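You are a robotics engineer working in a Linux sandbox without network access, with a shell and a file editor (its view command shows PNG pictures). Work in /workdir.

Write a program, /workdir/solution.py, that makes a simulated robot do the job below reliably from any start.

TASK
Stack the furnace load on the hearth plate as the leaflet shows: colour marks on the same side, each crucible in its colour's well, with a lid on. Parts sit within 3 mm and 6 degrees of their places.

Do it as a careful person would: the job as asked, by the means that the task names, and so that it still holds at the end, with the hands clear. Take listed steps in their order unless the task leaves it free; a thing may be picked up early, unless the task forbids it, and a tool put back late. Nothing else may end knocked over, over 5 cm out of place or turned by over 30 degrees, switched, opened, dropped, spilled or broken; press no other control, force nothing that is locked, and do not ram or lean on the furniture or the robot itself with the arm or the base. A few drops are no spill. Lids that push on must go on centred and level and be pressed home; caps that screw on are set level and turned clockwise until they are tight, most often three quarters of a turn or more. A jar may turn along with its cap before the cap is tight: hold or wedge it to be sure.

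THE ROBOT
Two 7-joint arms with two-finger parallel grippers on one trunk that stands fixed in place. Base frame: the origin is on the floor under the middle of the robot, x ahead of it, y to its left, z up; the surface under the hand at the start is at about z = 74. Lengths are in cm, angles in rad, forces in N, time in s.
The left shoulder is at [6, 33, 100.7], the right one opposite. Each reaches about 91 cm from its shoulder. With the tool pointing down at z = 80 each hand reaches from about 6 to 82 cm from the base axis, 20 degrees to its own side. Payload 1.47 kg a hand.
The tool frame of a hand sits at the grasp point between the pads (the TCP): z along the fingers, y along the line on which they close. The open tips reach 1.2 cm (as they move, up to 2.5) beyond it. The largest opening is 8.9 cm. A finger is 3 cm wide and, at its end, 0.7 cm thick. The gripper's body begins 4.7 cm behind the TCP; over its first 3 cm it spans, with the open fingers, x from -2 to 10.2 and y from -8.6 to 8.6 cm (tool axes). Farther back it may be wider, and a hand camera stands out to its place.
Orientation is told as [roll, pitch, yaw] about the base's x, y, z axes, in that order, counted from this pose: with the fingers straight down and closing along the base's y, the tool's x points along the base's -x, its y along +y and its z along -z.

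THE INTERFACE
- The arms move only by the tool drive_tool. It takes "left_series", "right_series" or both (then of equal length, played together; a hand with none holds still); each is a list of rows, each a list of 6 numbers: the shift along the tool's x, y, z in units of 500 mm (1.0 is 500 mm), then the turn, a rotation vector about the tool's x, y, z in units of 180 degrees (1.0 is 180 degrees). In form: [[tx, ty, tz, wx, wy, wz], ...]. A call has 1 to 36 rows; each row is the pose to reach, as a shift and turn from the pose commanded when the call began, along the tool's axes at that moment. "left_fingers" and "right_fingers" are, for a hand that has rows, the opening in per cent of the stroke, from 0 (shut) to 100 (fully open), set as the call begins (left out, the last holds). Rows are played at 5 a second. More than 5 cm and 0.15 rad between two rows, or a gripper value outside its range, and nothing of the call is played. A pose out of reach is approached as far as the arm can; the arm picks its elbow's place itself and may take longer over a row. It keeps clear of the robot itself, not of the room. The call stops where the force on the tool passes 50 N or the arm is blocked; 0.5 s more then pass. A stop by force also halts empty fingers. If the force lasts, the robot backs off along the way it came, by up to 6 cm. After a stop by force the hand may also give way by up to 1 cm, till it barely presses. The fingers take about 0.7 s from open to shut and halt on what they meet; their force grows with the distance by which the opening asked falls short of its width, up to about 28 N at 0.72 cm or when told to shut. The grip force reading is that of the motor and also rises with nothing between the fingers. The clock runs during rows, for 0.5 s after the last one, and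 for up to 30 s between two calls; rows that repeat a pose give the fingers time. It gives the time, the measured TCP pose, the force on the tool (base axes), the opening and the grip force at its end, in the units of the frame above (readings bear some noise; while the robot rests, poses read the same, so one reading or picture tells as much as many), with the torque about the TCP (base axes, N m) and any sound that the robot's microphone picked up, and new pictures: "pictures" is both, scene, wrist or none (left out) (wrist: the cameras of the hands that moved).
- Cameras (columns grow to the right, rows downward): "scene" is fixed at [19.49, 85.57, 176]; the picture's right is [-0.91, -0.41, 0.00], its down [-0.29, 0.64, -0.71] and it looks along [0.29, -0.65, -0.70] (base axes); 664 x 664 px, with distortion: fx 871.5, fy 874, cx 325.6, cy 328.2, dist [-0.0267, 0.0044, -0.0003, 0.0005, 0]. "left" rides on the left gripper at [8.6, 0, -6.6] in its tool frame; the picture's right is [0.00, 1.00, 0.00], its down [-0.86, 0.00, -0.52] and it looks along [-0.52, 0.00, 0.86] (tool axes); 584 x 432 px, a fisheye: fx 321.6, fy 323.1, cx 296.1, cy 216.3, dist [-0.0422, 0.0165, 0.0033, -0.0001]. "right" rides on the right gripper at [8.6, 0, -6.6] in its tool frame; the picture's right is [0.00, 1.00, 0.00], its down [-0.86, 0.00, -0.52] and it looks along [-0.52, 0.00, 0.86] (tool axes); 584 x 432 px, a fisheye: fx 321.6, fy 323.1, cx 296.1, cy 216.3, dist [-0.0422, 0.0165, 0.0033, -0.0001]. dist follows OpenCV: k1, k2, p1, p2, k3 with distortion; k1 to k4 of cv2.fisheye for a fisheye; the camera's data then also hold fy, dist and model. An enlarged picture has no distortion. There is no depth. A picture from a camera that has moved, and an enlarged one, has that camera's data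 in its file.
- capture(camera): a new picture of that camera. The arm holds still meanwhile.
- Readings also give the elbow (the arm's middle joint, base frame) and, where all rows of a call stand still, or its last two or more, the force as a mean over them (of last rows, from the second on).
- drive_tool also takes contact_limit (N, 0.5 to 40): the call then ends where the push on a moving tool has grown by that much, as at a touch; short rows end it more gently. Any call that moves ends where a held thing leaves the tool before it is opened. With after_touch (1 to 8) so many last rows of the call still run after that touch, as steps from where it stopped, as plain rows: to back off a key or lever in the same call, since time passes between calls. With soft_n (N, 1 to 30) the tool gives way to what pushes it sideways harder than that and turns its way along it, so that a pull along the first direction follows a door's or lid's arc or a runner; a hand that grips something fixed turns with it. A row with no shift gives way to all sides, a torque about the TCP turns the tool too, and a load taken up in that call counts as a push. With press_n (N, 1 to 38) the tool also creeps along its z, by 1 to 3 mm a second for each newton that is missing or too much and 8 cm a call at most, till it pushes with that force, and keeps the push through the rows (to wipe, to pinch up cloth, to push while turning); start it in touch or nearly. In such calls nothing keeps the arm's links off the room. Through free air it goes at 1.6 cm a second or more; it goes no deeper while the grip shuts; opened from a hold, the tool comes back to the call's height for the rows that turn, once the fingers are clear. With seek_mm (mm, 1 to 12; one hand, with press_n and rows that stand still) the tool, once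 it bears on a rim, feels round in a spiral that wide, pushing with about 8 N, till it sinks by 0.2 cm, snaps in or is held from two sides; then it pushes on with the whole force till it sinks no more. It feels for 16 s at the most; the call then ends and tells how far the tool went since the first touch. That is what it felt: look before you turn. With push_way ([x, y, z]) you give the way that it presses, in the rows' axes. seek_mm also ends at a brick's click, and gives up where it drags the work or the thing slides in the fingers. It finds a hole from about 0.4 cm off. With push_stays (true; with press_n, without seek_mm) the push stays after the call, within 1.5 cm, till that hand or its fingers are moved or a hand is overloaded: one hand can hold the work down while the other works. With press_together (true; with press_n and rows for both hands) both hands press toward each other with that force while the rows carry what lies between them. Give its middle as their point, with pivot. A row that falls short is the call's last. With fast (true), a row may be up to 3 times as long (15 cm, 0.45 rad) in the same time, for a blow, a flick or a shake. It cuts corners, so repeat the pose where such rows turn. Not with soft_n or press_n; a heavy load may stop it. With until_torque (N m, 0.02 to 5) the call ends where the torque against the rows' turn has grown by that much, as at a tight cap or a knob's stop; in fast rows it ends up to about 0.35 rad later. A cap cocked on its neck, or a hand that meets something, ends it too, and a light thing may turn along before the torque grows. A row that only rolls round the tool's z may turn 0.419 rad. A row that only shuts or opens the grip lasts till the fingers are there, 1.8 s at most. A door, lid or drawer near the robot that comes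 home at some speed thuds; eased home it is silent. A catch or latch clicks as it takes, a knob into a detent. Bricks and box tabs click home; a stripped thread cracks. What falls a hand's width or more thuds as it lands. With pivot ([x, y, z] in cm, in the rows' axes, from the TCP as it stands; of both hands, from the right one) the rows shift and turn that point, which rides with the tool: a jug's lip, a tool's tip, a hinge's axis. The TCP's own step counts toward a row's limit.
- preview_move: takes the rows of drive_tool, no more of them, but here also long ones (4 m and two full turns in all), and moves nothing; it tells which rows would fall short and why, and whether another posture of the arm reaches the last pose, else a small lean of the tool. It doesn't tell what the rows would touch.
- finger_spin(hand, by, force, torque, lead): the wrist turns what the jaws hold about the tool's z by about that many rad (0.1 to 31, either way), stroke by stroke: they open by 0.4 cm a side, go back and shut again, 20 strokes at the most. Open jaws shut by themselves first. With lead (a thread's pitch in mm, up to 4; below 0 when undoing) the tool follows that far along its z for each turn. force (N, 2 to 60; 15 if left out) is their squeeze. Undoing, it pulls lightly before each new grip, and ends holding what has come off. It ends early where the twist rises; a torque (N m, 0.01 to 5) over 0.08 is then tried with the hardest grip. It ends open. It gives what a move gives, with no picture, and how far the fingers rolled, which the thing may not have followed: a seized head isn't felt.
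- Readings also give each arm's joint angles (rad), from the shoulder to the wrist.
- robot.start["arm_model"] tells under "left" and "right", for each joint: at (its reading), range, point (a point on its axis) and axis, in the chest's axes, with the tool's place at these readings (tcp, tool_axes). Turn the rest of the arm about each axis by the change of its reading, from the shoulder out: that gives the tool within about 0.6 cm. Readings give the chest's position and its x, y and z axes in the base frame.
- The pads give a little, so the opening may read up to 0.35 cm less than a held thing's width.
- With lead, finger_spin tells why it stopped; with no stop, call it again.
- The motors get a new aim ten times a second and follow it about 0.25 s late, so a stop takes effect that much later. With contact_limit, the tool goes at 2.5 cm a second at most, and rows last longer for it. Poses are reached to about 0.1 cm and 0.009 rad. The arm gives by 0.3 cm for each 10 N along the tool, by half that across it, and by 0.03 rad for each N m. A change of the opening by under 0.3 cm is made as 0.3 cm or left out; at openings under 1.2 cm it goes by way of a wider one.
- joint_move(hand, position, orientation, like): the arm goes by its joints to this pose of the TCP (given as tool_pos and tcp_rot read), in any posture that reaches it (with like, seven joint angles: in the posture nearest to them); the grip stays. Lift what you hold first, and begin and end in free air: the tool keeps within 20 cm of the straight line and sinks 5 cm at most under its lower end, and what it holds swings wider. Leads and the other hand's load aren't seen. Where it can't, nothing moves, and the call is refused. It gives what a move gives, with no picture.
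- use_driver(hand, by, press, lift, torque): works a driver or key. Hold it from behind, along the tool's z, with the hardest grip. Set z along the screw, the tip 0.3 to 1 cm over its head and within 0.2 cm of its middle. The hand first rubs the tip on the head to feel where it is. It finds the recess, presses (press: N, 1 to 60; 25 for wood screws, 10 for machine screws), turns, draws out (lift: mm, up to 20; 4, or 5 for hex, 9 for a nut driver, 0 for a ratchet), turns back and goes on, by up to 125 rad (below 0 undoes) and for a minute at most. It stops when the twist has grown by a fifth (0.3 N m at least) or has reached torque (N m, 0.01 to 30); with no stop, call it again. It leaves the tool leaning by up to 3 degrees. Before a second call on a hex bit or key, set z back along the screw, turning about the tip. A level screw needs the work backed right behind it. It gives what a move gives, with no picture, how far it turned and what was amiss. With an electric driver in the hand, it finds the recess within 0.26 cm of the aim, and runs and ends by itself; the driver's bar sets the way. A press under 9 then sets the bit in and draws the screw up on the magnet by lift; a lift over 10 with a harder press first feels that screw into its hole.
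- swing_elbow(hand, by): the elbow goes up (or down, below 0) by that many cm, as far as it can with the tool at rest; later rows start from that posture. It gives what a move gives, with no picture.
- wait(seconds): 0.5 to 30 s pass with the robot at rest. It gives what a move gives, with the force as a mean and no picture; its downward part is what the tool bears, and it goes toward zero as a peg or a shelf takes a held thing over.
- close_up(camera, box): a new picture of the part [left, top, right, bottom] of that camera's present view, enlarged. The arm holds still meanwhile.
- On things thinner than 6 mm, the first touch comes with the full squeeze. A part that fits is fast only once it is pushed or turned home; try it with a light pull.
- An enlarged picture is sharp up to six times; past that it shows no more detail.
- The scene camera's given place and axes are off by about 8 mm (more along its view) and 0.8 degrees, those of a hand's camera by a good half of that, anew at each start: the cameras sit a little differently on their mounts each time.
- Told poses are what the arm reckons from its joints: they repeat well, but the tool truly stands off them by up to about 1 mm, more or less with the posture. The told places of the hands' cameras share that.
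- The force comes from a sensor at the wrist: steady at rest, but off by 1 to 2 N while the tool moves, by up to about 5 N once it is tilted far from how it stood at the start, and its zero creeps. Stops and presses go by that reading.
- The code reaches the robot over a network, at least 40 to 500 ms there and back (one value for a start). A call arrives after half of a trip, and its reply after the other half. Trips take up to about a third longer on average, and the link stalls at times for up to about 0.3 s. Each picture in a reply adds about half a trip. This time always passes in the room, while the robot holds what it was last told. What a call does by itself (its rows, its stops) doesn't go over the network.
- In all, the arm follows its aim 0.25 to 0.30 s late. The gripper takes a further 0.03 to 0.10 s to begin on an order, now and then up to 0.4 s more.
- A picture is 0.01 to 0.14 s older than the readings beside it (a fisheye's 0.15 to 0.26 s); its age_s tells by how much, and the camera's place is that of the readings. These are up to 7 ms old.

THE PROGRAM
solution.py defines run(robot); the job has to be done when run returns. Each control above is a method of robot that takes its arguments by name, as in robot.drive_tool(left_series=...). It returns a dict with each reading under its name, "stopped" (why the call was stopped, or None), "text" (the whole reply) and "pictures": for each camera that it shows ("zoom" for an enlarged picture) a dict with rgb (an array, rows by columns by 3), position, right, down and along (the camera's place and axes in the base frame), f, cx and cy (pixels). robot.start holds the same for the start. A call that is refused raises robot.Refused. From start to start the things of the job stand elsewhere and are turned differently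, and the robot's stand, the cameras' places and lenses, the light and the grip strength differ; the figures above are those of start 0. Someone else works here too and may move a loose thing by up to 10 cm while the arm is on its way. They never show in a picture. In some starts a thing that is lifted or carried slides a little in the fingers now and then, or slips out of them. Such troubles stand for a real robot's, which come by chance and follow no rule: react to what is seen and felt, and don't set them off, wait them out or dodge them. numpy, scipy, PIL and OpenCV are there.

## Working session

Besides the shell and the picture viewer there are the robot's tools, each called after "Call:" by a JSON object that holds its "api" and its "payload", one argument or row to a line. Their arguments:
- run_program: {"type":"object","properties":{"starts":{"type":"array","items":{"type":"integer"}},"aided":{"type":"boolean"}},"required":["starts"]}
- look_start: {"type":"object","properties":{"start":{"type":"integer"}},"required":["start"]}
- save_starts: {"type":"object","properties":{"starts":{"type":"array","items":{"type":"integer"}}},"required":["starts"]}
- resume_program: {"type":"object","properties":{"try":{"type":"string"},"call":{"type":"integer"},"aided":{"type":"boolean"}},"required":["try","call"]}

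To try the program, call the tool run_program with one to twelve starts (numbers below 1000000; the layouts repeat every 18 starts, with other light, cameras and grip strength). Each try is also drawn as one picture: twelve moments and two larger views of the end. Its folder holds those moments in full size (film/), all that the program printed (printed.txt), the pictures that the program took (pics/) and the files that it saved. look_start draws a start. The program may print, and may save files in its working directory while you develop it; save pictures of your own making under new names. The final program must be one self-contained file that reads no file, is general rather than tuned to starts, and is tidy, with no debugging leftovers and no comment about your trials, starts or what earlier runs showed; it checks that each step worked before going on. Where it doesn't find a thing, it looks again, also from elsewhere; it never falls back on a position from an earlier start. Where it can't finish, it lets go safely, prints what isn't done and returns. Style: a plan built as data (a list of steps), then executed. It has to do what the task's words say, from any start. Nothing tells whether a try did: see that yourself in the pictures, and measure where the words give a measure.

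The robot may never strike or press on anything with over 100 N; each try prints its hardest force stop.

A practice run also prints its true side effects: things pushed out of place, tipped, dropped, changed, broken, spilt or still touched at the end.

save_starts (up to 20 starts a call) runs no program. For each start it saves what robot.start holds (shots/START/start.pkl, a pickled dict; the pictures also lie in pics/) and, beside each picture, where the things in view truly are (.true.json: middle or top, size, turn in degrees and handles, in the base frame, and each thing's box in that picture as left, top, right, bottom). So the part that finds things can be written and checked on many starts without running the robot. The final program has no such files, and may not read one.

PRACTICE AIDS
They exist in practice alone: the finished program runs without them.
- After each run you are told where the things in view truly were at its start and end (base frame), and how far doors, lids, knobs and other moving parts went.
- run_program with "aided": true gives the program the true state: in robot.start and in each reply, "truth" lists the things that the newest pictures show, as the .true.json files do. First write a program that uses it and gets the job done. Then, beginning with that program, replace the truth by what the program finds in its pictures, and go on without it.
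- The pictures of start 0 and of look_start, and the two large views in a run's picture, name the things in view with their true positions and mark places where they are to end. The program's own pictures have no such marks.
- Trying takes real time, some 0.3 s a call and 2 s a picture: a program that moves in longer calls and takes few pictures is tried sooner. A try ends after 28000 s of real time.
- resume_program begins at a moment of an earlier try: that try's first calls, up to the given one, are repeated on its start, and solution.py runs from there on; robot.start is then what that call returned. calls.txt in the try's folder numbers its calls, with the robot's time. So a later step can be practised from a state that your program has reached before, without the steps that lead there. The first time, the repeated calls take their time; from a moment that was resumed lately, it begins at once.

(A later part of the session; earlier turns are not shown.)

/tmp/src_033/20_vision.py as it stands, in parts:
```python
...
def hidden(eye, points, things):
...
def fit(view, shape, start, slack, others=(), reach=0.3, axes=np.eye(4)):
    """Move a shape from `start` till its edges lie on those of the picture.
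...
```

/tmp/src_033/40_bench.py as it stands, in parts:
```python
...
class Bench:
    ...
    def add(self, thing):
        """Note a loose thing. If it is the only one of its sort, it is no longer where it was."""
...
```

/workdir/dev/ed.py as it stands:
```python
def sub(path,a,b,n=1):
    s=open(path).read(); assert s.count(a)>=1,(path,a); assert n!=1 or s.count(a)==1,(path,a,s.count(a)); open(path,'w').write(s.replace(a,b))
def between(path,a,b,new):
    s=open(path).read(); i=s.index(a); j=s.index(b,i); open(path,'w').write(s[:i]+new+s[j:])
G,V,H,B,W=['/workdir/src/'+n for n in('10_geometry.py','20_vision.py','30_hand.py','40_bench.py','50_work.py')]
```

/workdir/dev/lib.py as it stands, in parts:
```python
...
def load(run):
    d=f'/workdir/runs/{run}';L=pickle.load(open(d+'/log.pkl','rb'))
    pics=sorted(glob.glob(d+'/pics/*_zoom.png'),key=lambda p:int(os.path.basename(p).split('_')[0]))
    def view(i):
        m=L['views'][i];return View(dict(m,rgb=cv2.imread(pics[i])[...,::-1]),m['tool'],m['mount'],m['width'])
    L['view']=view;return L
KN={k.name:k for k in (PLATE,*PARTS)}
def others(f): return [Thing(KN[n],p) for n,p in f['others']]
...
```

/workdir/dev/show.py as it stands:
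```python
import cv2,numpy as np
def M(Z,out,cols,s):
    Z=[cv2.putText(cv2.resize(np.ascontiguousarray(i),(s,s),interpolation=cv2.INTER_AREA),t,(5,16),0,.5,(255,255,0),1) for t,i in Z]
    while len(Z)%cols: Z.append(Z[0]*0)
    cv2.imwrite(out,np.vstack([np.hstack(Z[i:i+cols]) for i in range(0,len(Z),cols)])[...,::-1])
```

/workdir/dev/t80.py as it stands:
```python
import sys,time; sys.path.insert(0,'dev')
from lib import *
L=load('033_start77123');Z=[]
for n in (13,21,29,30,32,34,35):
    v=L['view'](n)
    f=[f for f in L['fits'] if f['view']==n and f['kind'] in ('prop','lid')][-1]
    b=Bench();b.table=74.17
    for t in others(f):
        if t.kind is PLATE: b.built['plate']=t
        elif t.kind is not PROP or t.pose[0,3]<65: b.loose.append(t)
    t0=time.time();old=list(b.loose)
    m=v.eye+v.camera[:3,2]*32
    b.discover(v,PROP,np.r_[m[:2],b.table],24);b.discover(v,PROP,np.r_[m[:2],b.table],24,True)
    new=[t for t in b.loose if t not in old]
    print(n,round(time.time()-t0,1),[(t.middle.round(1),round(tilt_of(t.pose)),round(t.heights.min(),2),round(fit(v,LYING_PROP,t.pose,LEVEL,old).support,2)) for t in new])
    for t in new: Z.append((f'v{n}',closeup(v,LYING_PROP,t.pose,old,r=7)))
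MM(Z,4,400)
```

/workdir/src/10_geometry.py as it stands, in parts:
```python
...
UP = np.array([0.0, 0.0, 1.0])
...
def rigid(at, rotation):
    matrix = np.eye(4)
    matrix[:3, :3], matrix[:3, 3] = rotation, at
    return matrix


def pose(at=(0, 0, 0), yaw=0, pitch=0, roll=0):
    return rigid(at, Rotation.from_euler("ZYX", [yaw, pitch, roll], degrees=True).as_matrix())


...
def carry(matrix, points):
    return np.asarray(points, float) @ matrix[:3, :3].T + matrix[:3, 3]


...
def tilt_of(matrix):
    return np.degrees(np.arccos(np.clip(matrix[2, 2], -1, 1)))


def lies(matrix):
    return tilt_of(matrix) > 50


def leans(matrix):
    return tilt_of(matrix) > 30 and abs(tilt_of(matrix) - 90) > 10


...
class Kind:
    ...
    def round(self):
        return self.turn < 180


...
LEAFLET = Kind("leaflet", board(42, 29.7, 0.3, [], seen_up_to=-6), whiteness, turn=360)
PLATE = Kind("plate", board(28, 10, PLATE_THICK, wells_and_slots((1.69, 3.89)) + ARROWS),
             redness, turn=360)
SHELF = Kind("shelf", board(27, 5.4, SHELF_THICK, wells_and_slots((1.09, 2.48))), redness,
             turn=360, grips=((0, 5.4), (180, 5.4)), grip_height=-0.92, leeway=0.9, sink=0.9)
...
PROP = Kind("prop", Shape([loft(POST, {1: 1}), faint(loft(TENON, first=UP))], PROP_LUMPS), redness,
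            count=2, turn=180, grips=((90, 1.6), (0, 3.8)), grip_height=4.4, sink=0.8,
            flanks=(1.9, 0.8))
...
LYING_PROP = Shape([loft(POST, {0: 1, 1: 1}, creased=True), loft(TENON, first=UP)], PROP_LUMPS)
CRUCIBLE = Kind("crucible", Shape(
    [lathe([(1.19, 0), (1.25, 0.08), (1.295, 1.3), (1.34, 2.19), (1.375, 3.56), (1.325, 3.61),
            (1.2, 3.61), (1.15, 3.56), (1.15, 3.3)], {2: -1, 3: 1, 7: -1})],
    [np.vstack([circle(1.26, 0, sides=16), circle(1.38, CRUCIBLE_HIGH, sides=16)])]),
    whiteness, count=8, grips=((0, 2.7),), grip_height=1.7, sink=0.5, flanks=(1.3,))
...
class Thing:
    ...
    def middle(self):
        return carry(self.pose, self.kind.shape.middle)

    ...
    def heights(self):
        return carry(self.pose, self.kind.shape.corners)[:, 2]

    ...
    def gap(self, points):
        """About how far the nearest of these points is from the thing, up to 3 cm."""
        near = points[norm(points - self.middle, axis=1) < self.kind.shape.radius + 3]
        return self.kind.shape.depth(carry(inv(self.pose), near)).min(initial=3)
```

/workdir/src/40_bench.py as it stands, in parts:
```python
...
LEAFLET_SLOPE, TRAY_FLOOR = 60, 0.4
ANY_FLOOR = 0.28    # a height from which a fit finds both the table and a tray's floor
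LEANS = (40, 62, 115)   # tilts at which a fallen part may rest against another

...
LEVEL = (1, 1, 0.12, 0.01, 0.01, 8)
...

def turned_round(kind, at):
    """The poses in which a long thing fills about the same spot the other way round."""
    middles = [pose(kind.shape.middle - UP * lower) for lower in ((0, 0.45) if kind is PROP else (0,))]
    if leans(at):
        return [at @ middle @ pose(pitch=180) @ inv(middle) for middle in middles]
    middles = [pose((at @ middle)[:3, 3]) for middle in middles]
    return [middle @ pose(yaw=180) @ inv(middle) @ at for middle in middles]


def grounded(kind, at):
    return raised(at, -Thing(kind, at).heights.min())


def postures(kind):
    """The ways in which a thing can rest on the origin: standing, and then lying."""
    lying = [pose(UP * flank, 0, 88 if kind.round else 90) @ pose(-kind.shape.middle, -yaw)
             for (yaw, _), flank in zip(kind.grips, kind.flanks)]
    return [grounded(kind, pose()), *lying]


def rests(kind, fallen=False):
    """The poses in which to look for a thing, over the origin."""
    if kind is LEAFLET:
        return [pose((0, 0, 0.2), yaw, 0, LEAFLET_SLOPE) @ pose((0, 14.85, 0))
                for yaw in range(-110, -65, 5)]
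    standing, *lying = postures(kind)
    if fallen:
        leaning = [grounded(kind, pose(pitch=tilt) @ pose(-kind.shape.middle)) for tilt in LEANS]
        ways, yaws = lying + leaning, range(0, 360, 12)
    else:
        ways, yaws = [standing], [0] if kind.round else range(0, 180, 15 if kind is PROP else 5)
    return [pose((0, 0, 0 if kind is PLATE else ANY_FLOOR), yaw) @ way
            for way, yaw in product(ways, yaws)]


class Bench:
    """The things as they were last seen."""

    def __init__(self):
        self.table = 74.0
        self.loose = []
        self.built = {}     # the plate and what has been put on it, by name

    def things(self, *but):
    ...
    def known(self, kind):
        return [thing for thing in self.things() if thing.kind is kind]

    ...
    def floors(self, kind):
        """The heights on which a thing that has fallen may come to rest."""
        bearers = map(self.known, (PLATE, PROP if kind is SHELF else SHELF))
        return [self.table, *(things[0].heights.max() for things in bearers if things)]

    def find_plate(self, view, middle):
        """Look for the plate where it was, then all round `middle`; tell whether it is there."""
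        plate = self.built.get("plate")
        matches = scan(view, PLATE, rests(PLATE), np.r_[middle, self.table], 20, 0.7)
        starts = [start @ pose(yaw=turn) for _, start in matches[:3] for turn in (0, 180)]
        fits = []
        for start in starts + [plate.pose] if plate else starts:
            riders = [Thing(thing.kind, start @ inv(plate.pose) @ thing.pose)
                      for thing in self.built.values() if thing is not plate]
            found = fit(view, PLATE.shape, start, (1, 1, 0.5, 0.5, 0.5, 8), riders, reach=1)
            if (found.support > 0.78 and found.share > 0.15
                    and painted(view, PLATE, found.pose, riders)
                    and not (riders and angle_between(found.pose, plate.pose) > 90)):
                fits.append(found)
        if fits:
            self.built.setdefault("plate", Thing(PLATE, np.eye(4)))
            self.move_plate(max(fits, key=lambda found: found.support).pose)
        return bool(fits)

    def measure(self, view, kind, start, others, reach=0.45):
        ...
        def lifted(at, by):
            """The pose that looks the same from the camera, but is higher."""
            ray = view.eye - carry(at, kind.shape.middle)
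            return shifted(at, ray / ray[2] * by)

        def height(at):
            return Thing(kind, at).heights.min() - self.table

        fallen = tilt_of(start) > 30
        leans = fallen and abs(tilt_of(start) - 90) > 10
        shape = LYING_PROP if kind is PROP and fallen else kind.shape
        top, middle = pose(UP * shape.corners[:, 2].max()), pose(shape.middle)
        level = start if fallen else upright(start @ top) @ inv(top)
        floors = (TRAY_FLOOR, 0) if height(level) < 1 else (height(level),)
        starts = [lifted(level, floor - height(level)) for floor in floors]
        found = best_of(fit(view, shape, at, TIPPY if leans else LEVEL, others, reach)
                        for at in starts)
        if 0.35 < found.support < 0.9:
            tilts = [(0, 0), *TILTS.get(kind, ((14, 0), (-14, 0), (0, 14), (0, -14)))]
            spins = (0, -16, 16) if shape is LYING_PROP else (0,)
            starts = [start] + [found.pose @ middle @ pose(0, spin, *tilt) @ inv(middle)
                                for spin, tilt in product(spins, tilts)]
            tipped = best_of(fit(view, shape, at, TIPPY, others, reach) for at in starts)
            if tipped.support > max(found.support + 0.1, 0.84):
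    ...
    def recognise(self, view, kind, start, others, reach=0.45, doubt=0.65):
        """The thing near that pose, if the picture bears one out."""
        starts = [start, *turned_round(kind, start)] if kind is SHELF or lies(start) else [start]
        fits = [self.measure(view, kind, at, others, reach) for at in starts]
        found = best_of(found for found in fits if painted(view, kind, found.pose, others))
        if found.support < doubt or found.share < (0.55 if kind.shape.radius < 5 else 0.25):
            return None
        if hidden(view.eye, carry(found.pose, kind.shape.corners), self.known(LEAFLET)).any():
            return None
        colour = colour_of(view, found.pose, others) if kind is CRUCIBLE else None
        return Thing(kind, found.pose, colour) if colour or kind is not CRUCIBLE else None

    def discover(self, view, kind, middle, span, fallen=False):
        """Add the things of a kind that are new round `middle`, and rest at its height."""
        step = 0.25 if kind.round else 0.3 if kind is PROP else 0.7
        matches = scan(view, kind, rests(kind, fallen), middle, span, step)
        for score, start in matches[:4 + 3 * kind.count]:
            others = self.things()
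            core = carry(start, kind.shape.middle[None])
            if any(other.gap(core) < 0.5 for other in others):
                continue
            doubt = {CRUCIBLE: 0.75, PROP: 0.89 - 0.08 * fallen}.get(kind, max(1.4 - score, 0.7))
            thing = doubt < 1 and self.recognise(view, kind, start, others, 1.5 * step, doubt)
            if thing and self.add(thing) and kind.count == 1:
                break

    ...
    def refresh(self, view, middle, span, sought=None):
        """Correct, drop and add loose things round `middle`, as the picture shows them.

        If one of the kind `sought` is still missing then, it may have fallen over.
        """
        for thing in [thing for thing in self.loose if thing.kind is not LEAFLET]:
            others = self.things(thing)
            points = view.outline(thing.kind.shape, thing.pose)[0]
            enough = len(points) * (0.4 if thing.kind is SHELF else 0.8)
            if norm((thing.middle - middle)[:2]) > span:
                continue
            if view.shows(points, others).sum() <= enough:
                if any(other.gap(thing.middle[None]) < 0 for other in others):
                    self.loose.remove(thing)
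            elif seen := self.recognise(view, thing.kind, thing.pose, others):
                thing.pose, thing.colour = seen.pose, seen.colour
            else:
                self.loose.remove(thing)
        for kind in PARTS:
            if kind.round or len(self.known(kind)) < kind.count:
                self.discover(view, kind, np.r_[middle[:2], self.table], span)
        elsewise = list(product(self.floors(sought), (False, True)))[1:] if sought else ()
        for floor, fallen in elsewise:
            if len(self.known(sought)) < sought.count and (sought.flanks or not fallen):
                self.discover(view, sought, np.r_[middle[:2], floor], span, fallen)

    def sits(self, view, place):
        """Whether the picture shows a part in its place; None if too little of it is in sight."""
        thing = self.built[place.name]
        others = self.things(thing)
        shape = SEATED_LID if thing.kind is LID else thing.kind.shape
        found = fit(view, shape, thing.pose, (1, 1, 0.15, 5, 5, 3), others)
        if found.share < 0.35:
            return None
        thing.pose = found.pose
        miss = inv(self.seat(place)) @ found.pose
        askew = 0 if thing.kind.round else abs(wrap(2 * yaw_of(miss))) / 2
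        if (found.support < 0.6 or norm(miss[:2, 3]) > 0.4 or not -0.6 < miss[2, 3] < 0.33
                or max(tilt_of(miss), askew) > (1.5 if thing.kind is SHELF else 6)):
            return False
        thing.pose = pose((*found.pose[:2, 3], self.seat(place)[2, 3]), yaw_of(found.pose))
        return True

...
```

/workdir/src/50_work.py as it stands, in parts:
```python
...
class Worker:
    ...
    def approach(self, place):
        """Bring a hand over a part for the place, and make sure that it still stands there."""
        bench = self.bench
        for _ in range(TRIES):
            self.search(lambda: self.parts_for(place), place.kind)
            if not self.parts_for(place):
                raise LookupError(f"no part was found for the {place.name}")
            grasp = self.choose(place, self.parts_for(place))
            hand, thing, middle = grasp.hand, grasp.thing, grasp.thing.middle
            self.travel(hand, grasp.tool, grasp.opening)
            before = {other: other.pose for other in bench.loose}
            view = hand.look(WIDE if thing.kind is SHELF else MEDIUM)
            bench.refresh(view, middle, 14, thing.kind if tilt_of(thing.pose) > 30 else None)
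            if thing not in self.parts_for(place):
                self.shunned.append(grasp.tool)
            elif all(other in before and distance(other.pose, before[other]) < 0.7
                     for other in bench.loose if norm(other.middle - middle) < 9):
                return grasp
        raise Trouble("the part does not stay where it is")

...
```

```bash
cd /workdir && cat > /tmp/e1.py <<'EOF'
import sys; sys.path.insert(0,'dev')
from ed import *
between(B,'def turned_round(kind, at):','def grounded','''def turned_round(kind, at):
    """The poses in which a long thing fills about the same spot the other way round."""
    axis = at[:3, 1] if leans(at) else UP
    turn = rigid(0, Rotation.from_rotvec(np.pi * axis).as_matrix())
    middles = [pose(carry(at, kind.shape.middle - UP * lower))
               for lower in ((0, 0.45) if kind is PROP else (0,))]
    return [middle @ turn @ inv(middle) @ at for middle in middles]


''')
between(B,'def rests(kind, fallen=False):','class Bench','''def rests(kind, how):
    """The poses in which to look for a thing that is standing, lying or leaning over the origin."""
    if kind is LEAFLET:
        return [pose((0, 0, 0.2), yaw, 0, LEAFLET_SLOPE) @ pose((0, 14.85, 0))
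                for yaw in range(-110, -65, 5)]
    standing, *lying = postures(kind)
    leaning = [grounded(kind, pose(pitch=tilt) @ pose(-kind.shape.middle)) for tilt in LEANS]
    if how == "standing":
        ways, yaws = [standing], [0] if kind.round else range(0, 180, 15 if kind is PROP else 5)
    else:
        ways, yaws = lying if how == "lying" else leaning, range(0, 360, 12)
    return [pose((0, 0, 0 if kind is PLATE else ANY_FLOOR), yaw) @ way
            for way, yaw in product(ways, yaws)]


''')
sub(B,'rests(PLATE), np.r_','rests(PLATE, "standing"), np.r_')
sub(B,'''        fallen = tilt_of(start) > 30
        leans = fallen and abs(tilt_of(start) - 90) > 10
''','''        fallen = lies(start) or leans(start)
''')
sub(B,'TIPPY if leans else LEVEL','TIPPY if leans(at) else LEVEL')
sub(B,'''        starts = [start, *turned_round(kind, start)] if kind is SHELF or lies(start) else [start]
''','''        two_ways = kind is SHELF or lies(start) or (leans(start) and kind.flanks)
        starts = [start, *turned_round(kind, start)] if two_ways else [start]
''')
sub(B,'middle, span, fallen=False):','middle, span, how="standing"):')
sub(B,'rests(kind, fallen), middle','rests(kind, how), middle')
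sub(B,'''PROP: 0.89 - 0.08 * fallen}.get(kind, max(1.4 - score, 0.7))''','''PROP: 0.89 if how == "standing" else 0.81}.get(kind, max(1.4 - score, 0.7))''')
between(B,'        elsewise = list(','    def sits','''        if sought:
            ways = list(product(self.floors(sought), ("standing", "lying")))[1:]
            for floor, how in [*ways, (self.table, "leaning")]:
                if len(self.known(sought)) < sought.count and (sought.flanks or how == "standing"):
                    self.discover(view, sought, np.r_[middle[:2], floor], span, how)

''')
sub('dev/t80.py','b.table],24,True)','b.table],24,"lying");b.discover(v,PROP,np.r_[m[:2],b.table],24,"leaning")')
sub(B,'LEANS = (40, 62, 115)','LEANS = (40, 62, 118, 140)')
EOF
python3 /tmp/e1.py; python3 dev/t80.py; cat dev/hook.py | head -60
```

```text
13 61.0 [(array([ 73.9, -40.9,  78.4]), 0, np.float64(74.6), np.float64(0.91))]
21 54.2 [(array([ 70.4, -38.5,  77.8]), 59, np.float64(75.04), np.float64(0.88))]
29 52.6 [(array([ 70.4, -38.3,  77.3]), 62, np.float64(74.78), np.float64(0.95))]
30 57.4 [(array([ 70.4, -38.4,  77.2]), 62, np.float64(74.71), np.float64(0.83))]
32 61.4 []
34 55.5 [(array([ 70.5, -38.4,  77. ]), 62, np.float64(74.4), np.float64(0.88))]
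35 59.3 []


# ======== development hook
import pickle as _pk, time as _tm, traceback as _tb, sys as _sys
np.set_printoptions(precision=2, suppress=True, linewidth=200)
_L = dict(views=[], fits=[], calls=[]); _F = None; _T = [0]
def _p(*a):
    print(f'{_T[0]:6.1f}', *a, file=_F, flush=True)
def _ps(T):
    e = Rotation.from_matrix(T[:3, :3]).as_euler('ZYX', degrees=True)
    return f'[{T[0,3]:.2f} {T[1,3]:.2f} {T[2,3]:.2f}|{e[0]:.1f} {e[1]:.1f} {e[2]:.1f}]'
_view_init = View.__init__
def _vi(self, picture, tool, mount, width):
    _view_init(self, picture, tool, mount, width); self.n = len(_L['views'])
    _L['views'].append(dict(f=picture['f'], cx=picture['cx'], cy=picture['cy'], tool=tool, mount=mount, width=width, who=_sys._getframe(2).f_code.co_name))
View.__init__ = _vi
_fit = fit
def fit(view, shape, start, slack, others=(), reach=0.3, axes=np.eye(4), **k):
    f = _fit(view, shape, start, slack, others, reach, axes, **k)
    name = next((k.name for k in (PLATE, *PARTS) if k.shape is shape), 'prop' if shape is LYING_PROP else 'lid')
    fr = _sys._getframe(1); who = []
    while fr and len(who) < 5:
        if not fr.f_code.co_name.startswith(('<', 'best_of', '_')): who.append(fr.f_code.co_name)
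        fr = fr.f_back
    _L['fits'].append(dict(view=view.n, kind=name, start=start, slack=slack, reach=reach, axes=axes, pose=f.pose, support=f.support, share=f.share, who=who, others=[(o.kind.name, o.pose) for o in others]))
    if 'recognise' not in who and who[0] not in ('calibrate', 'find_plate', 'sits') and who[0] != 'sight_load' and (who[0] != 'measure' or slack == LEVEL):
        _p(f'    v{view.n} {who[0]} {name}', _ps(f.pose), 'd', f.pose[:3, 3] - start[:3, 3], 'tool', (inv(view.tool) @ f.pose)[:3, 3], f's{f.support:.2f} sh{f.share:.2f}')
    return f
class _Robot:
    def __init__(s, r): s.r = r; s.start = r.start; s.Refused = r.Refused
    def __getattr__(s, n):
        def call(**k):
            r = getattr(s.r, n)(**k); _T[0] = r.get('time', _T[0]) or _T[0]
            _L['calls'].append((n, k, {a: b for a, b in r.items() if a != 'pictures'}))
            if n == 'drive_tool':
                h = 'left' if 'left_series' in k else 'right'
                if r['stopped'] or 'press_n' in k or 'contact_limit' in k or 'reach' in r['text'] or h + '_fingers' in k and len(k[h + '_series']) == 3:
                    _p(f"  c{len(_L['calls'])} {h}", {a: b for a, b in k.items() if 'series' not in a and a != 'push_way'}, r[h + '_tool_pos'], 'w', r[h + '_gripper_width'], 'F', r[h + '_contact_force'], 'TOUCH' if 'changed by as much' in (r['stopped'] or '') else r['stopped'] or '', ' '.join(l for l in r['text'].split('\n') if not l.startswith(('time', 'left_', 'right_', 'chest', 'stopped', 'stops so far')) and 'joints allow' not in l)[:300])
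            return r
        return call
def _wrap(cls, name, before=None, after=None):
    old = getattr(cls, name)
    def _w(self, *a, **k):
        if before: before(self, *a, **k)
        try: r = old(self, *a, **k)
        except Trouble as t:
            _p('!!', name, t); raise
        if after: after(self, r, *a, **k)
        return r
    setattr(cls, name, _w)
_wrap(Worker, 'put', lambda s, step, *a: _p('== STEP', step.name))
_wrap(Worker, 'survey', lambda s: _p('== SURVEY'), lambda s, r: _p('  plate', _ps(s.bench.built['plate'].pose)))
_wrap(Worker, 'calibrate'); _wrap(Worker, 'take_stock')
_wrap(Worker, 'set_aside', lambda s, h: _p('!! set aside'))
_wrap(Worker, 'confirm', lambda s, h: _p('!! confirm', h.name))
_wrap(Bench, 'sits', None, lambda s, r, v, p: _p('  SITS', p.name, r, _ps(inv(s.seat(p)) @ _L['fits'][-1]['pose']), 's%.2f sh%.2f' % (_L['fits'][-1]['support'], _L['fits'][-1]['share'])))
def _g0(s, h, v): s._g = h.load.pose; s._n = len(_L['fits'])
def _g1(s, r, h, v):
    F = _L['fits'][s._n:]; f = next(f for f in F if f['pose'] is h.load.pose); d = h.load.pose[:3, 3] - s._g[:3, 3]
    _p(f'    v{v.n} grip', _ps(h.grip @ FLIP), 'd', d, 's%.2f' % f['support'], 'rival %.2f' % max([g['support'] for g in F if distance(g['pose'], f['pose']) > .2], default=0), 'SLID' if norm(d) > .2 else '')
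```

View /workdir/v/a.png

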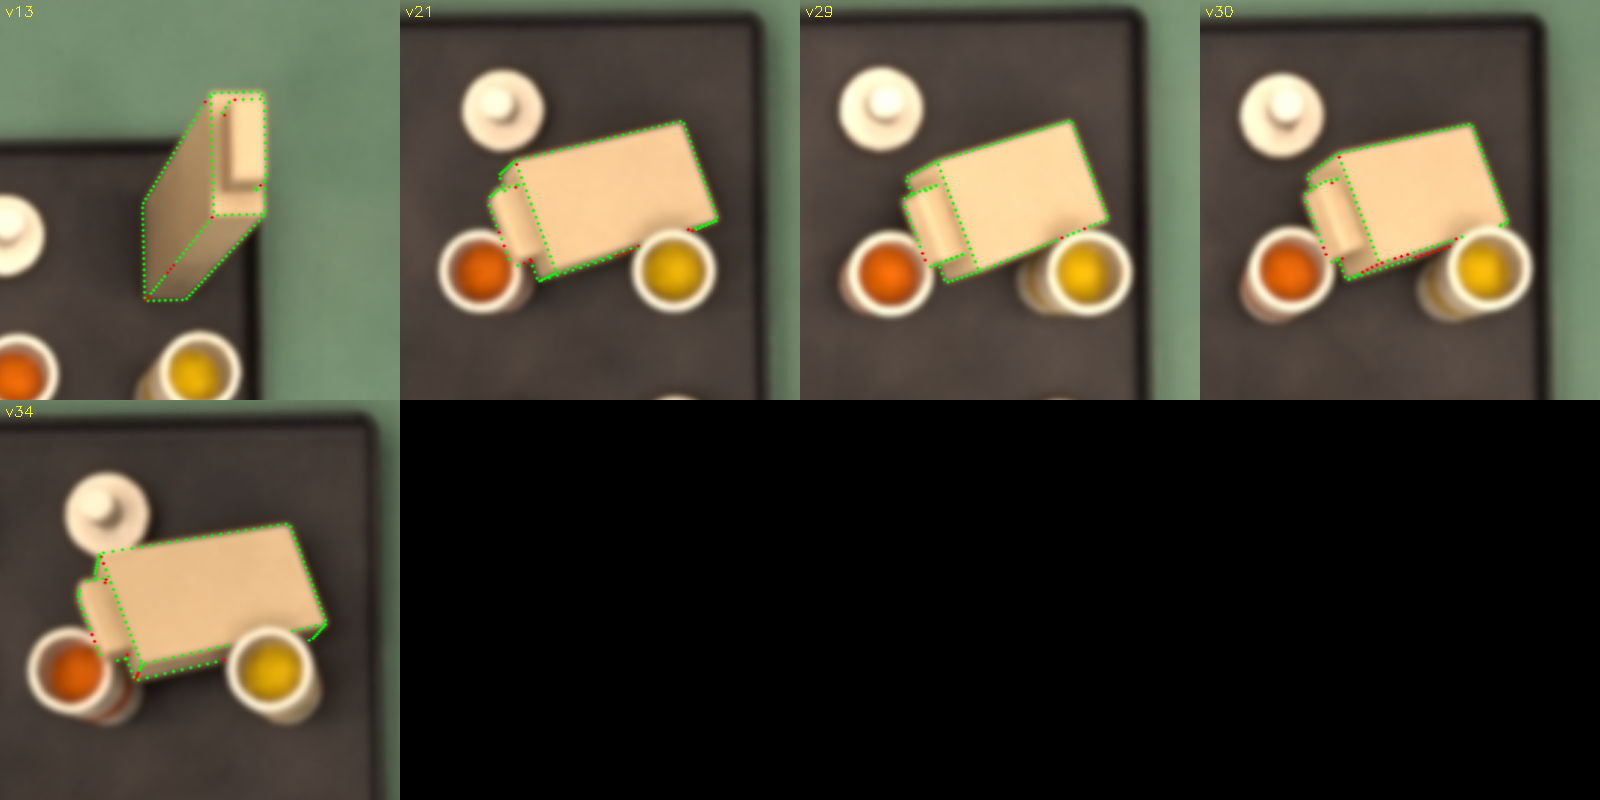

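```bash
cd /workdir && cat > dev/t83.py <<'EOF'
import sys,time; sys.path.insert(0,'dev')
import lib
from lib import *
L=load('033_start77123');Z=[]
for leans_ in [(40,62),(118,140),(62,140),(118,40)]:
  lib.LEANS=leans_
  for n in (21,29,30,32,34):
    v=L['view'](n)
    f=[f for f in L['fits'] if f['view']==n and f['kind'] in ('prop','lid')][-1]
    b=Bench();b.table=74.17
    for t in others(f):
        if t.kind is PLATE: b.built['plate']=t
        elif t.kind is not PROP or t.pose[0,3]<65: b.loose.append(t)
    t0=time.time();old=list(b.loose)
    m=np.array([68,-36.])
    b.discover(v,PROP,np.r_[m[:2],b.table],12,"leaning")
    new=[t for t in b.loose if t not in old]
    print(leans_,n,round(time.time()-t0,1),[(t.middle.round(1),round(tilt_of(t.pose)),round(t.heights.min(),2),round(fit(v,LYING_PROP,t.pose,LEVEL,old).support,2)) for t in new],flush=True)
EOF
python3 dev/t83.py
```

```text
(40, 62) 21 12.2 [(array([ 70.7, -39.2,  77.4]), 121, np.float64(74.84), np.float64(0.82))]
(40, 62) 29 12.6 [(array([ 70.4, -38.3,  77.3]), 62, np.float64(74.77), np.float64(0.95))]
(40, 62) 30 11.7 [(array([ 70.4, -38.4,  77.2]), 62, np.float64(74.72), np.float64(0.83))]
(40, 62) 32 13.3 []
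(40, 62) 34 12.1 [(array([ 70.4, -38.4,  77.2]), 61, np.float64(74.56), np.float64(0.9))]
(118, 140) 21 16.7 []
(118, 140) 29 11.3 [(array([ 70.4, -38.3,  77.3]), 62, np.float64(74.78), np.float64(0.96))]
(118, 140) 30 12.8 [(array([ 70.4, -38.4,  77.2]), 62, np.float64(74.7), np.float64(0.84))]
(118, 140) 32 10.6 [(array([ 70.3, -38.3,  77.2]), 63, np.float64(74.7), np.float64(0.92))]
(118, 140) 34 10.9 [(array([ 70.5, -38.4,  77. ]), 62, np.float64(74.4), np.float64(0.88))]
(62, 140) 21 13.8 []
(62, 140) 29 13.7 [(array([ 70.4, -38.2,  77.5]), 62, np.float64(75.0), np.float64(0.96))]
(62, 140) 30 11.9 [(array([ 70.3, -38.3,  77.6]), 62, np.float64(75.01), np.float64(0.85))]
(62, 140) 32 13.2 []
(62, 140) 34 10.0 [(array([ 70.4, -38.4,  77.2]), 61, np.float64(74.56), np.float64(0.9))]
(118, 40) 21 12.0 [(array([ 70.5, -38.5,  77.4]), 61, np.float64(74.69), np.float64(0.84))]
(118, 40) 29 9.6 [(array([ 70.4, -38.3,  77.3]), 62, np.float64(74.78), np.float64(0.96))]
(118, 40) 30 11.8 [(array([ 70.4, -38.4,  77.2]), 62, np.float64(74.7), np.float64(0.84))]
(118, 40) 32 10.3 [(array([ 70.3, -38.3,  77.2]), 63, np.float64(74.7), np.float64(0.92))]
(118, 40) 34 9.8 [(array([ 70.5, -38.4,  77. ]), 62, np.float64(74.4), np.float64(0.88))]
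```

```bash
cd /workdir && cat > /tmp/e1.py <<'EOF'
import sys; sys.path.insert(0,'dev')
from ed import *
sub(B,'LEANS = (40, 62, 118, 140)   # tilts at which a fallen part may rest against another','LEANS = (40, 118)   # tilts at which a fallen part may rest against another, either end up')
sub(B,'''            doubt = {CRUCIBLE: 0.75, PROP: 0.89 if how == "standing" else 0.81}.get(kind, max(1.4 - score, 0.7))
''','''            doubts = {CRUCIBLE: 0.75, PROP: 0.89 if how == "standing" else 0.81}
            doubt = doubts.get(kind, max(1.4 - score, 0.7))
''')
sub(W,'thing.kind if tilt_of(thing.pose) > 30 else None','thing.kind if fallen(thing.pose) else None')
sub(G,'''def leans(matrix):
    return tilt_of(matrix) > 30 and abs(tilt_of(matrix) - 90) > 10
''','''def leans(matrix):
    return fallen(matrix) and abs(tilt_of(matrix) - 90) > 10
''')
sub(G,'''def lies(matrix):''','''def fallen(matrix):
    return tilt_of(matrix) > 30


def lies(matrix):''')
sub(B,'''        fallen = lies(start) or leans(start)
        shape = LYING_PROP if kind is PROP and fallen else kind.shape
''','''        shape = LYING_PROP if kind is PROP and fallen(start) else kind.shape
''')
sub(B,'level = start if fallen else','level = start if fallen(start) else')
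sub(B,'two_ways = kind is SHELF or lies(start) or (leans(start) and kind.flanks)','two_ways = kind is SHELF or (kind.flanks and fallen(start))')
EOF
python3 /tmp/e1.py; sed -n 105,160p src/40_bench.py; ./build.sh
```

```text
            self.move_plate(max(fits, key=lambda found: found.support).pose)
        return bool(fits)

    def measure(self, view, kind, start, others, reach=0.45):
        """Fit a thing that stands free; it is taken as level unless it clearly tilts."""
        if kind is LEAFLET:
            return fit(view, kind.shape, start, (2, 2, 0.5, 3, 3, 5), others, reach)

        def lifted(at, by):
            """The pose that looks the same from the camera, but is higher."""
            ray = view.eye - carry(at, kind.shape.middle)
            return shifted(at, ray / ray[2] * by)

        def height(at):
            return Thing(kind, at).heights.min() - self.table

        shape = LYING_PROP if kind is PROP and fallen(start) else kind.shape
        top, middle = pose(UP * shape.corners[:, 2].max()), pose(shape.middle)
        level = start if fallen(start) else upright(start @ top) @ inv(top)
        floors = (TRAY_FLOOR, 0) if height(level) < 1 else (height(level),)
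        starts = [lifted(level, floor - height(level)) for floor in floors]
        found = best_of(fit(view, shape, at, TIPPY if leans(at) else LEVEL, others, reach)
                        for at in starts)
        if 0.35 < found.support < 0.9:
            tilts = [(0, 0), *TILTS.get(kind, ((14, 0), (-14, 0), (0, 14), (0, -14)))]
            spins = (0, -16, 16) if shape is LYING_PROP else (0,)
            starts = [start] + [found.pose @ middle @ pose(0, spin, *tilt) @ inv(middle)
                                for spin, tilt in product(spins, tilts)]
            tipped = best_of(fit(view, shape, at, TIPPY, others, reach) for at in starts)
            if tipped.support > max(found.support + 0.1, 0.84):
                found = tipped
        return Fit(lifted(found.pose, max(-height(found.pose), 0)), found.support, found.share)

    def recognise(self, view, kind, start, others, reach=0.45, doubt=0.65):
        """The thing near that pose, if the picture bears one out."""
        two_ways = kind is SHELF or (kind.flanks and fallen(start))
        starts = [start, *turned_round(kind, start)] if two_ways else [start]
        fits = [self.measure(view, kind, at, others, reach) for at in starts]
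        found = best_of(found for found in fits if painted(view, kind, found.pose, others))
        if found.support < doubt or found.share < (0.55 if kind.shape.radius < 5 else 0.25):
            return None
        if hidden(view.eye, carry(found.pose, kind.shape.corners), self.known(LEAFLET)).any():
            return None
        colour = colour_of(view, found.pose, others) if kind is CRUCIBLE else None
        return Thing(kind, found.pose, colour) if colour or kind is not CRUCIBLE else None

    def discover(self, view, kind, middle, span, how="standing"):
        """Add the things of a kind that are new round `middle`, and rest at its height."""
        step = 0.25 if kind.round else 0.3 if kind is PROP else 0.7
        matches = scan(view, kind, rests(kind, how), middle, span, step)
        for score, start in matches[:4 + 3 * kind.count]:
            others = self.things()
            core = carry(start, kind.shape.middle[None])
            if any(other.gap(core) < 0.5 for other in others):
                continue
            doubts = {CRUCIBLE: 0.75, PROP: 0.89 if how == "standing" else 0.81}
```

```bash
cd /workdir && cat > dev/t84.py <<'EOF'
import sys,time; sys.path.insert(0,'dev')
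from lib import *
for d in sorted(glob.glob('runs/03[123]_start*')):
    L=pickle.load(open(d+'/log.pkl','rb'))
    bad=set();gap=9
    for f in L['fits']:
        if 'recognise' in f['who'] and f['support']>0.75 and f['kind']!='leaflet':
            lf=[t for t in others(f) if t.kind is LEAFLET]
            if not lf: continue
            m=L['views'][f['view']];eye=(m['tool']@m['mount'])[:3,3]
            c=carry(f['pose'],KN[f['kind']].shape.corners)
            if hidden(eye,c,lf).any(): bad.add((f['view'],f['kind'],tuple(f['pose'][:2,3].round()),round(f['support'],1)))
            elif f['support']>.9: gap=min(gap,lf[0].gap(c))
    print(d,round(gap,1),sorted(bad)[:4])
EOF
python3 dev/t84.py 2>&1 | sed 's/np.float64//g'
```

```text
runs/031_start100 2.5 []
runs/031_start122 2.4 [(11, 'prop', ((80.0), (3.0)), (0.8)), (12, 'lid', ((79.0), (27.0)), (0.8)), (12, 'prop', ((82.0), (25.0)), (0.8)), (12, 'prop', ((82.0), (27.0)), (0.8))]
runs/031_start123 1.7 [(13, 'prop', ((81.0), (-28.0)), (0.8)), (13, 'prop', ((82.0), (-28.0)), (0.9))]
runs/031_start124 1.6 [(64, 'lid', ((79.0), (-23.0)), (0.9)), (106, 'lid', ((79.0), (-23.0)), (0.8))]
runs/031_start125 2.7 [(106, 'lid', ((84.0), (-17.0)), (0.8))]
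runs/031_start126 2.7 [(95, 'lid', ((79.0), (-23.0)), (0.8))]
runs/031_start127 3.0 [(13, 'prop', ((82.0), (-28.0)), (0.9)), (13, 'prop', ((83.0), (-28.0)), (0.9))]
runs/031_start128 2.6 [(11, 'prop', ((80.0), (-3.0)), (0.8)), (71, 'lid', ((76.0), (15.0)), (0.8)), (71, 'lid', ((77.0), (15.0)), (0.8))]
runs/031_start129 2.6 []
runs/031_start130 2.5 []
runs/031_start131 2.4 [(75, 'lid', ((75.0), (21.0)), (0.8)), (75, 'lid', ((76.0), (21.0)), (0.8)), (75, 'lid', ((76.0), (21.0)), (0.9))]
runs/031_start132 2.6 [(101, 'lid', ((78.0), (21.0)), (0.8))]
runs/032_start133 3.0 [(113, 'lid', ((84.0), (18.0)), (0.8))]
runs/032_start134 3.0 [(13, 'lid', ((79.0), (-28.0)), (0.8)), (13, 'prop', ((81.0), (-28.0)), (0.8)), (13, 'prop', ((82.0), (-28.0)), (0.8)), (13, 'prop', ((82.0), (-28.0)), (0.9))]
runs/032_start135 2.1 [(72, 'lid', ((77.0), (-27.0)), (0.8)), (72, 'lid', ((77.0), (-26.0)), (0.8))]
runs/032_start136 2.5 []
runs/032_start137 2.5 [(41, 'lid', ((84.0), (-28.0)), (0.8))]
runs/032_start138 2.6 [(14, 'lid', ((84.0), (16.0)), (1.0))]
runs/032_start139 2.6 []
runs/032_start140 2.4 [(14, 'lid', ((79.0), (25.0)), (0.8)), (14, 'lid', ((79.0), (25.0)), (0.9))]
runs/032_start141 1.9 [(13, 'prop', ((81.0), (-28.0)), (0.9)), (13, 'prop', ((83.0), (-28.0)), (0.8))]
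runs/032_start142 1.9 [(101, 'lid', ((79.0), (17.0)), (0.8))]
runs/032_start143 2.5 []
runs/032_start144 2.6 []
runs/033_start104729 2.5 [(12, 'lid', ((78.0), (27.0)), (0.8)), (12, 'prop', ((85.0), (27.0)), (1.0)), (71, 'lid', ((75.0), (21.0)), (0.8)), (71, 'lid', ((76.0), (21.0)), (0.8))]
runs/033_start20011 2.7 []
runs/033_start250001 2.5 [(107, 'lid', ((84.0), (-18.0)), (0.8)), (112, 'lid', ((84.0), (-18.0)), (0.8)), (112, 'lid', ((84.0), (-18.0)), (0.9))]
runs/033_start31416 2.6 []
runs/033_start333333 2.0 []
runs/033_start420042 3.0 [(11, 'lid', ((83.0), (-23.0)), (0.8)), (11, 'lid', ((83.0), (-14.0)), (0.8)), (11, 'lid', ((83.0), (-12.0)), (0.8)), (11, 'lid', ((84.0), (-23.0)), (0.8))]
runs/033_start47777 2.6 [(12, 'prop', ((82.0), (27.0)), (0.8)), (12, 'prop', ((82.0), (27.0)), (0.9)), (12, 'prop', ((83.0), (27.0)), (0.9)), (12, 'prop', ((85.0), (27.0)), (0.9))]
runs/033_start58213 3.0 [(13, 'prop', ((81.0), (-28.0)), (0.8)), (13, 'prop', ((84.0), (-26.0)), (0.8))]
runs/033_start60004 2.6 [(108, 'lid', ((79.0), (-23.0)), (0.8))]
runs/033_start77123 2.3 [(13, 'prop', ((85.0), (-28.0)), (0.9)), (13, 'prop', ((86.0), (-28.0)), (0.9)), (13, 'prop', ((87.0), (-28.0)), (0.9)), (21, 'lid', ((84.0), (-27.0)), (0.8))]
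runs/033_start81818 3.0 [(13, 'lid', ((79.0), (-28.0)), (0.9)), (13, 'prop', ((81.0), (-28.0)), (0.9)), (13, 'prop', ((82.0), (-28.0)), (0.9)), (13, 'prop', ((83.0), (-28.0)), (0.9))]
runs/033_start93456 2.7 []
```

Call:
{"api": "run_program", "payload": {
  "starts": [77123]
}}

```text
start 77123: the program ran to its end; ended at 989 s after 426 calls; force stops 0; side effects: none; picture: runs/034_start77123/film.png
truly, at the start (base frame, cm): hearth plate middle [63.5, -8.3, 75.5], turned -88.0 degrees; kiln shelf middle [76.5, -8.0, 75.1], turned -90.0 degrees; kiln prop middle [71.4, 23.1, 78.4], turned -96.0 degrees; kiln prop middle [73.9, -40.7, 78.4], turned -89.0 degrees; firing ring middle [70.0, 31.9, 75.0], turned -90.0 degrees; red powder crucible middle [71.7, 18.0, 76.4], turned -161.0 degrees; crucible lid middle [66.5, 26.2, 75.5], turned -94.0 degrees; green powder crucible middle [77.4, 25.9, 76.4], turned -165.0 degrees; crucible lid middle [70.0, 12.9, 75.5], turned -90.0 degrees; yellow powder crucible middle [68.1, -40.8, 76.4], turned -89.0 degrees; crucible lid middle [76.2, 19.3, 75.5], turned -90.0 degrees; blue powder crucible middle [61.7, -28.1, 76.4], turned -89.0 degrees; crucible lid middle [76.2, 12.9, 75.5], turned -90.0 degrees; black powder crucible middle [63.8, 12.9, 76.4], turned -90.0 degrees; crucible lid middle [61.9, -40.9, 75.5], turned -89.0 degrees; pink powder crucible middle [58.5, 24.6, 76.0], turned -50.0 degrees
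truly, at the end (base frame, cm): hearth plate middle [63.5, -8.3, 75.5], turned -88.0 degrees; kiln shelf middle [63.5, -8.3, 82.7], turned -88.0 degrees; kiln prop middle [63.1, 3.3, 79.2], turned -88.0 degrees; kiln prop middle [64.0, -19.9, 79.2], turned -87.0 degrees; firing ring middle [60.0, -8.4, 76.6], turned -132.0 degrees; red powder crucible middle [63.3, -1.1, 77.5], turned 95.0 degrees; crucible lid middle [63.9, -15.4, 86.7], turned -136.0 degrees; green powder crucible middle [63.4, -5.9, 77.5], turned 93.0 degrees; crucible lid middle [63.2, -1.1, 86.7], turned -83.0 degrees; yellow powder crucible middle [63.7, -10.7, 77.5], turned -132.0 degrees; crucible lid middle [63.6, -10.7, 86.7], turned -118.0 degrees; blue powder crucible middle [63.9, -15.5, 77.5], turned -38.0 degrees; crucible lid middle [63.5, -5.9, 86.7], turned -102.0 degrees; black powder crucible middle [63.2, -1.1, 84.6], turned -118.0 degrees; crucible lid middle [63.9, -15.5, 79.6], turned -12.0 degrees; pink powder crucible middle [63.4, -5.8, 84.6], turned -107.0 degrees
second prop: the part slipped out of the fingers
lid of the red crucible: the fingers did not close on the part
```

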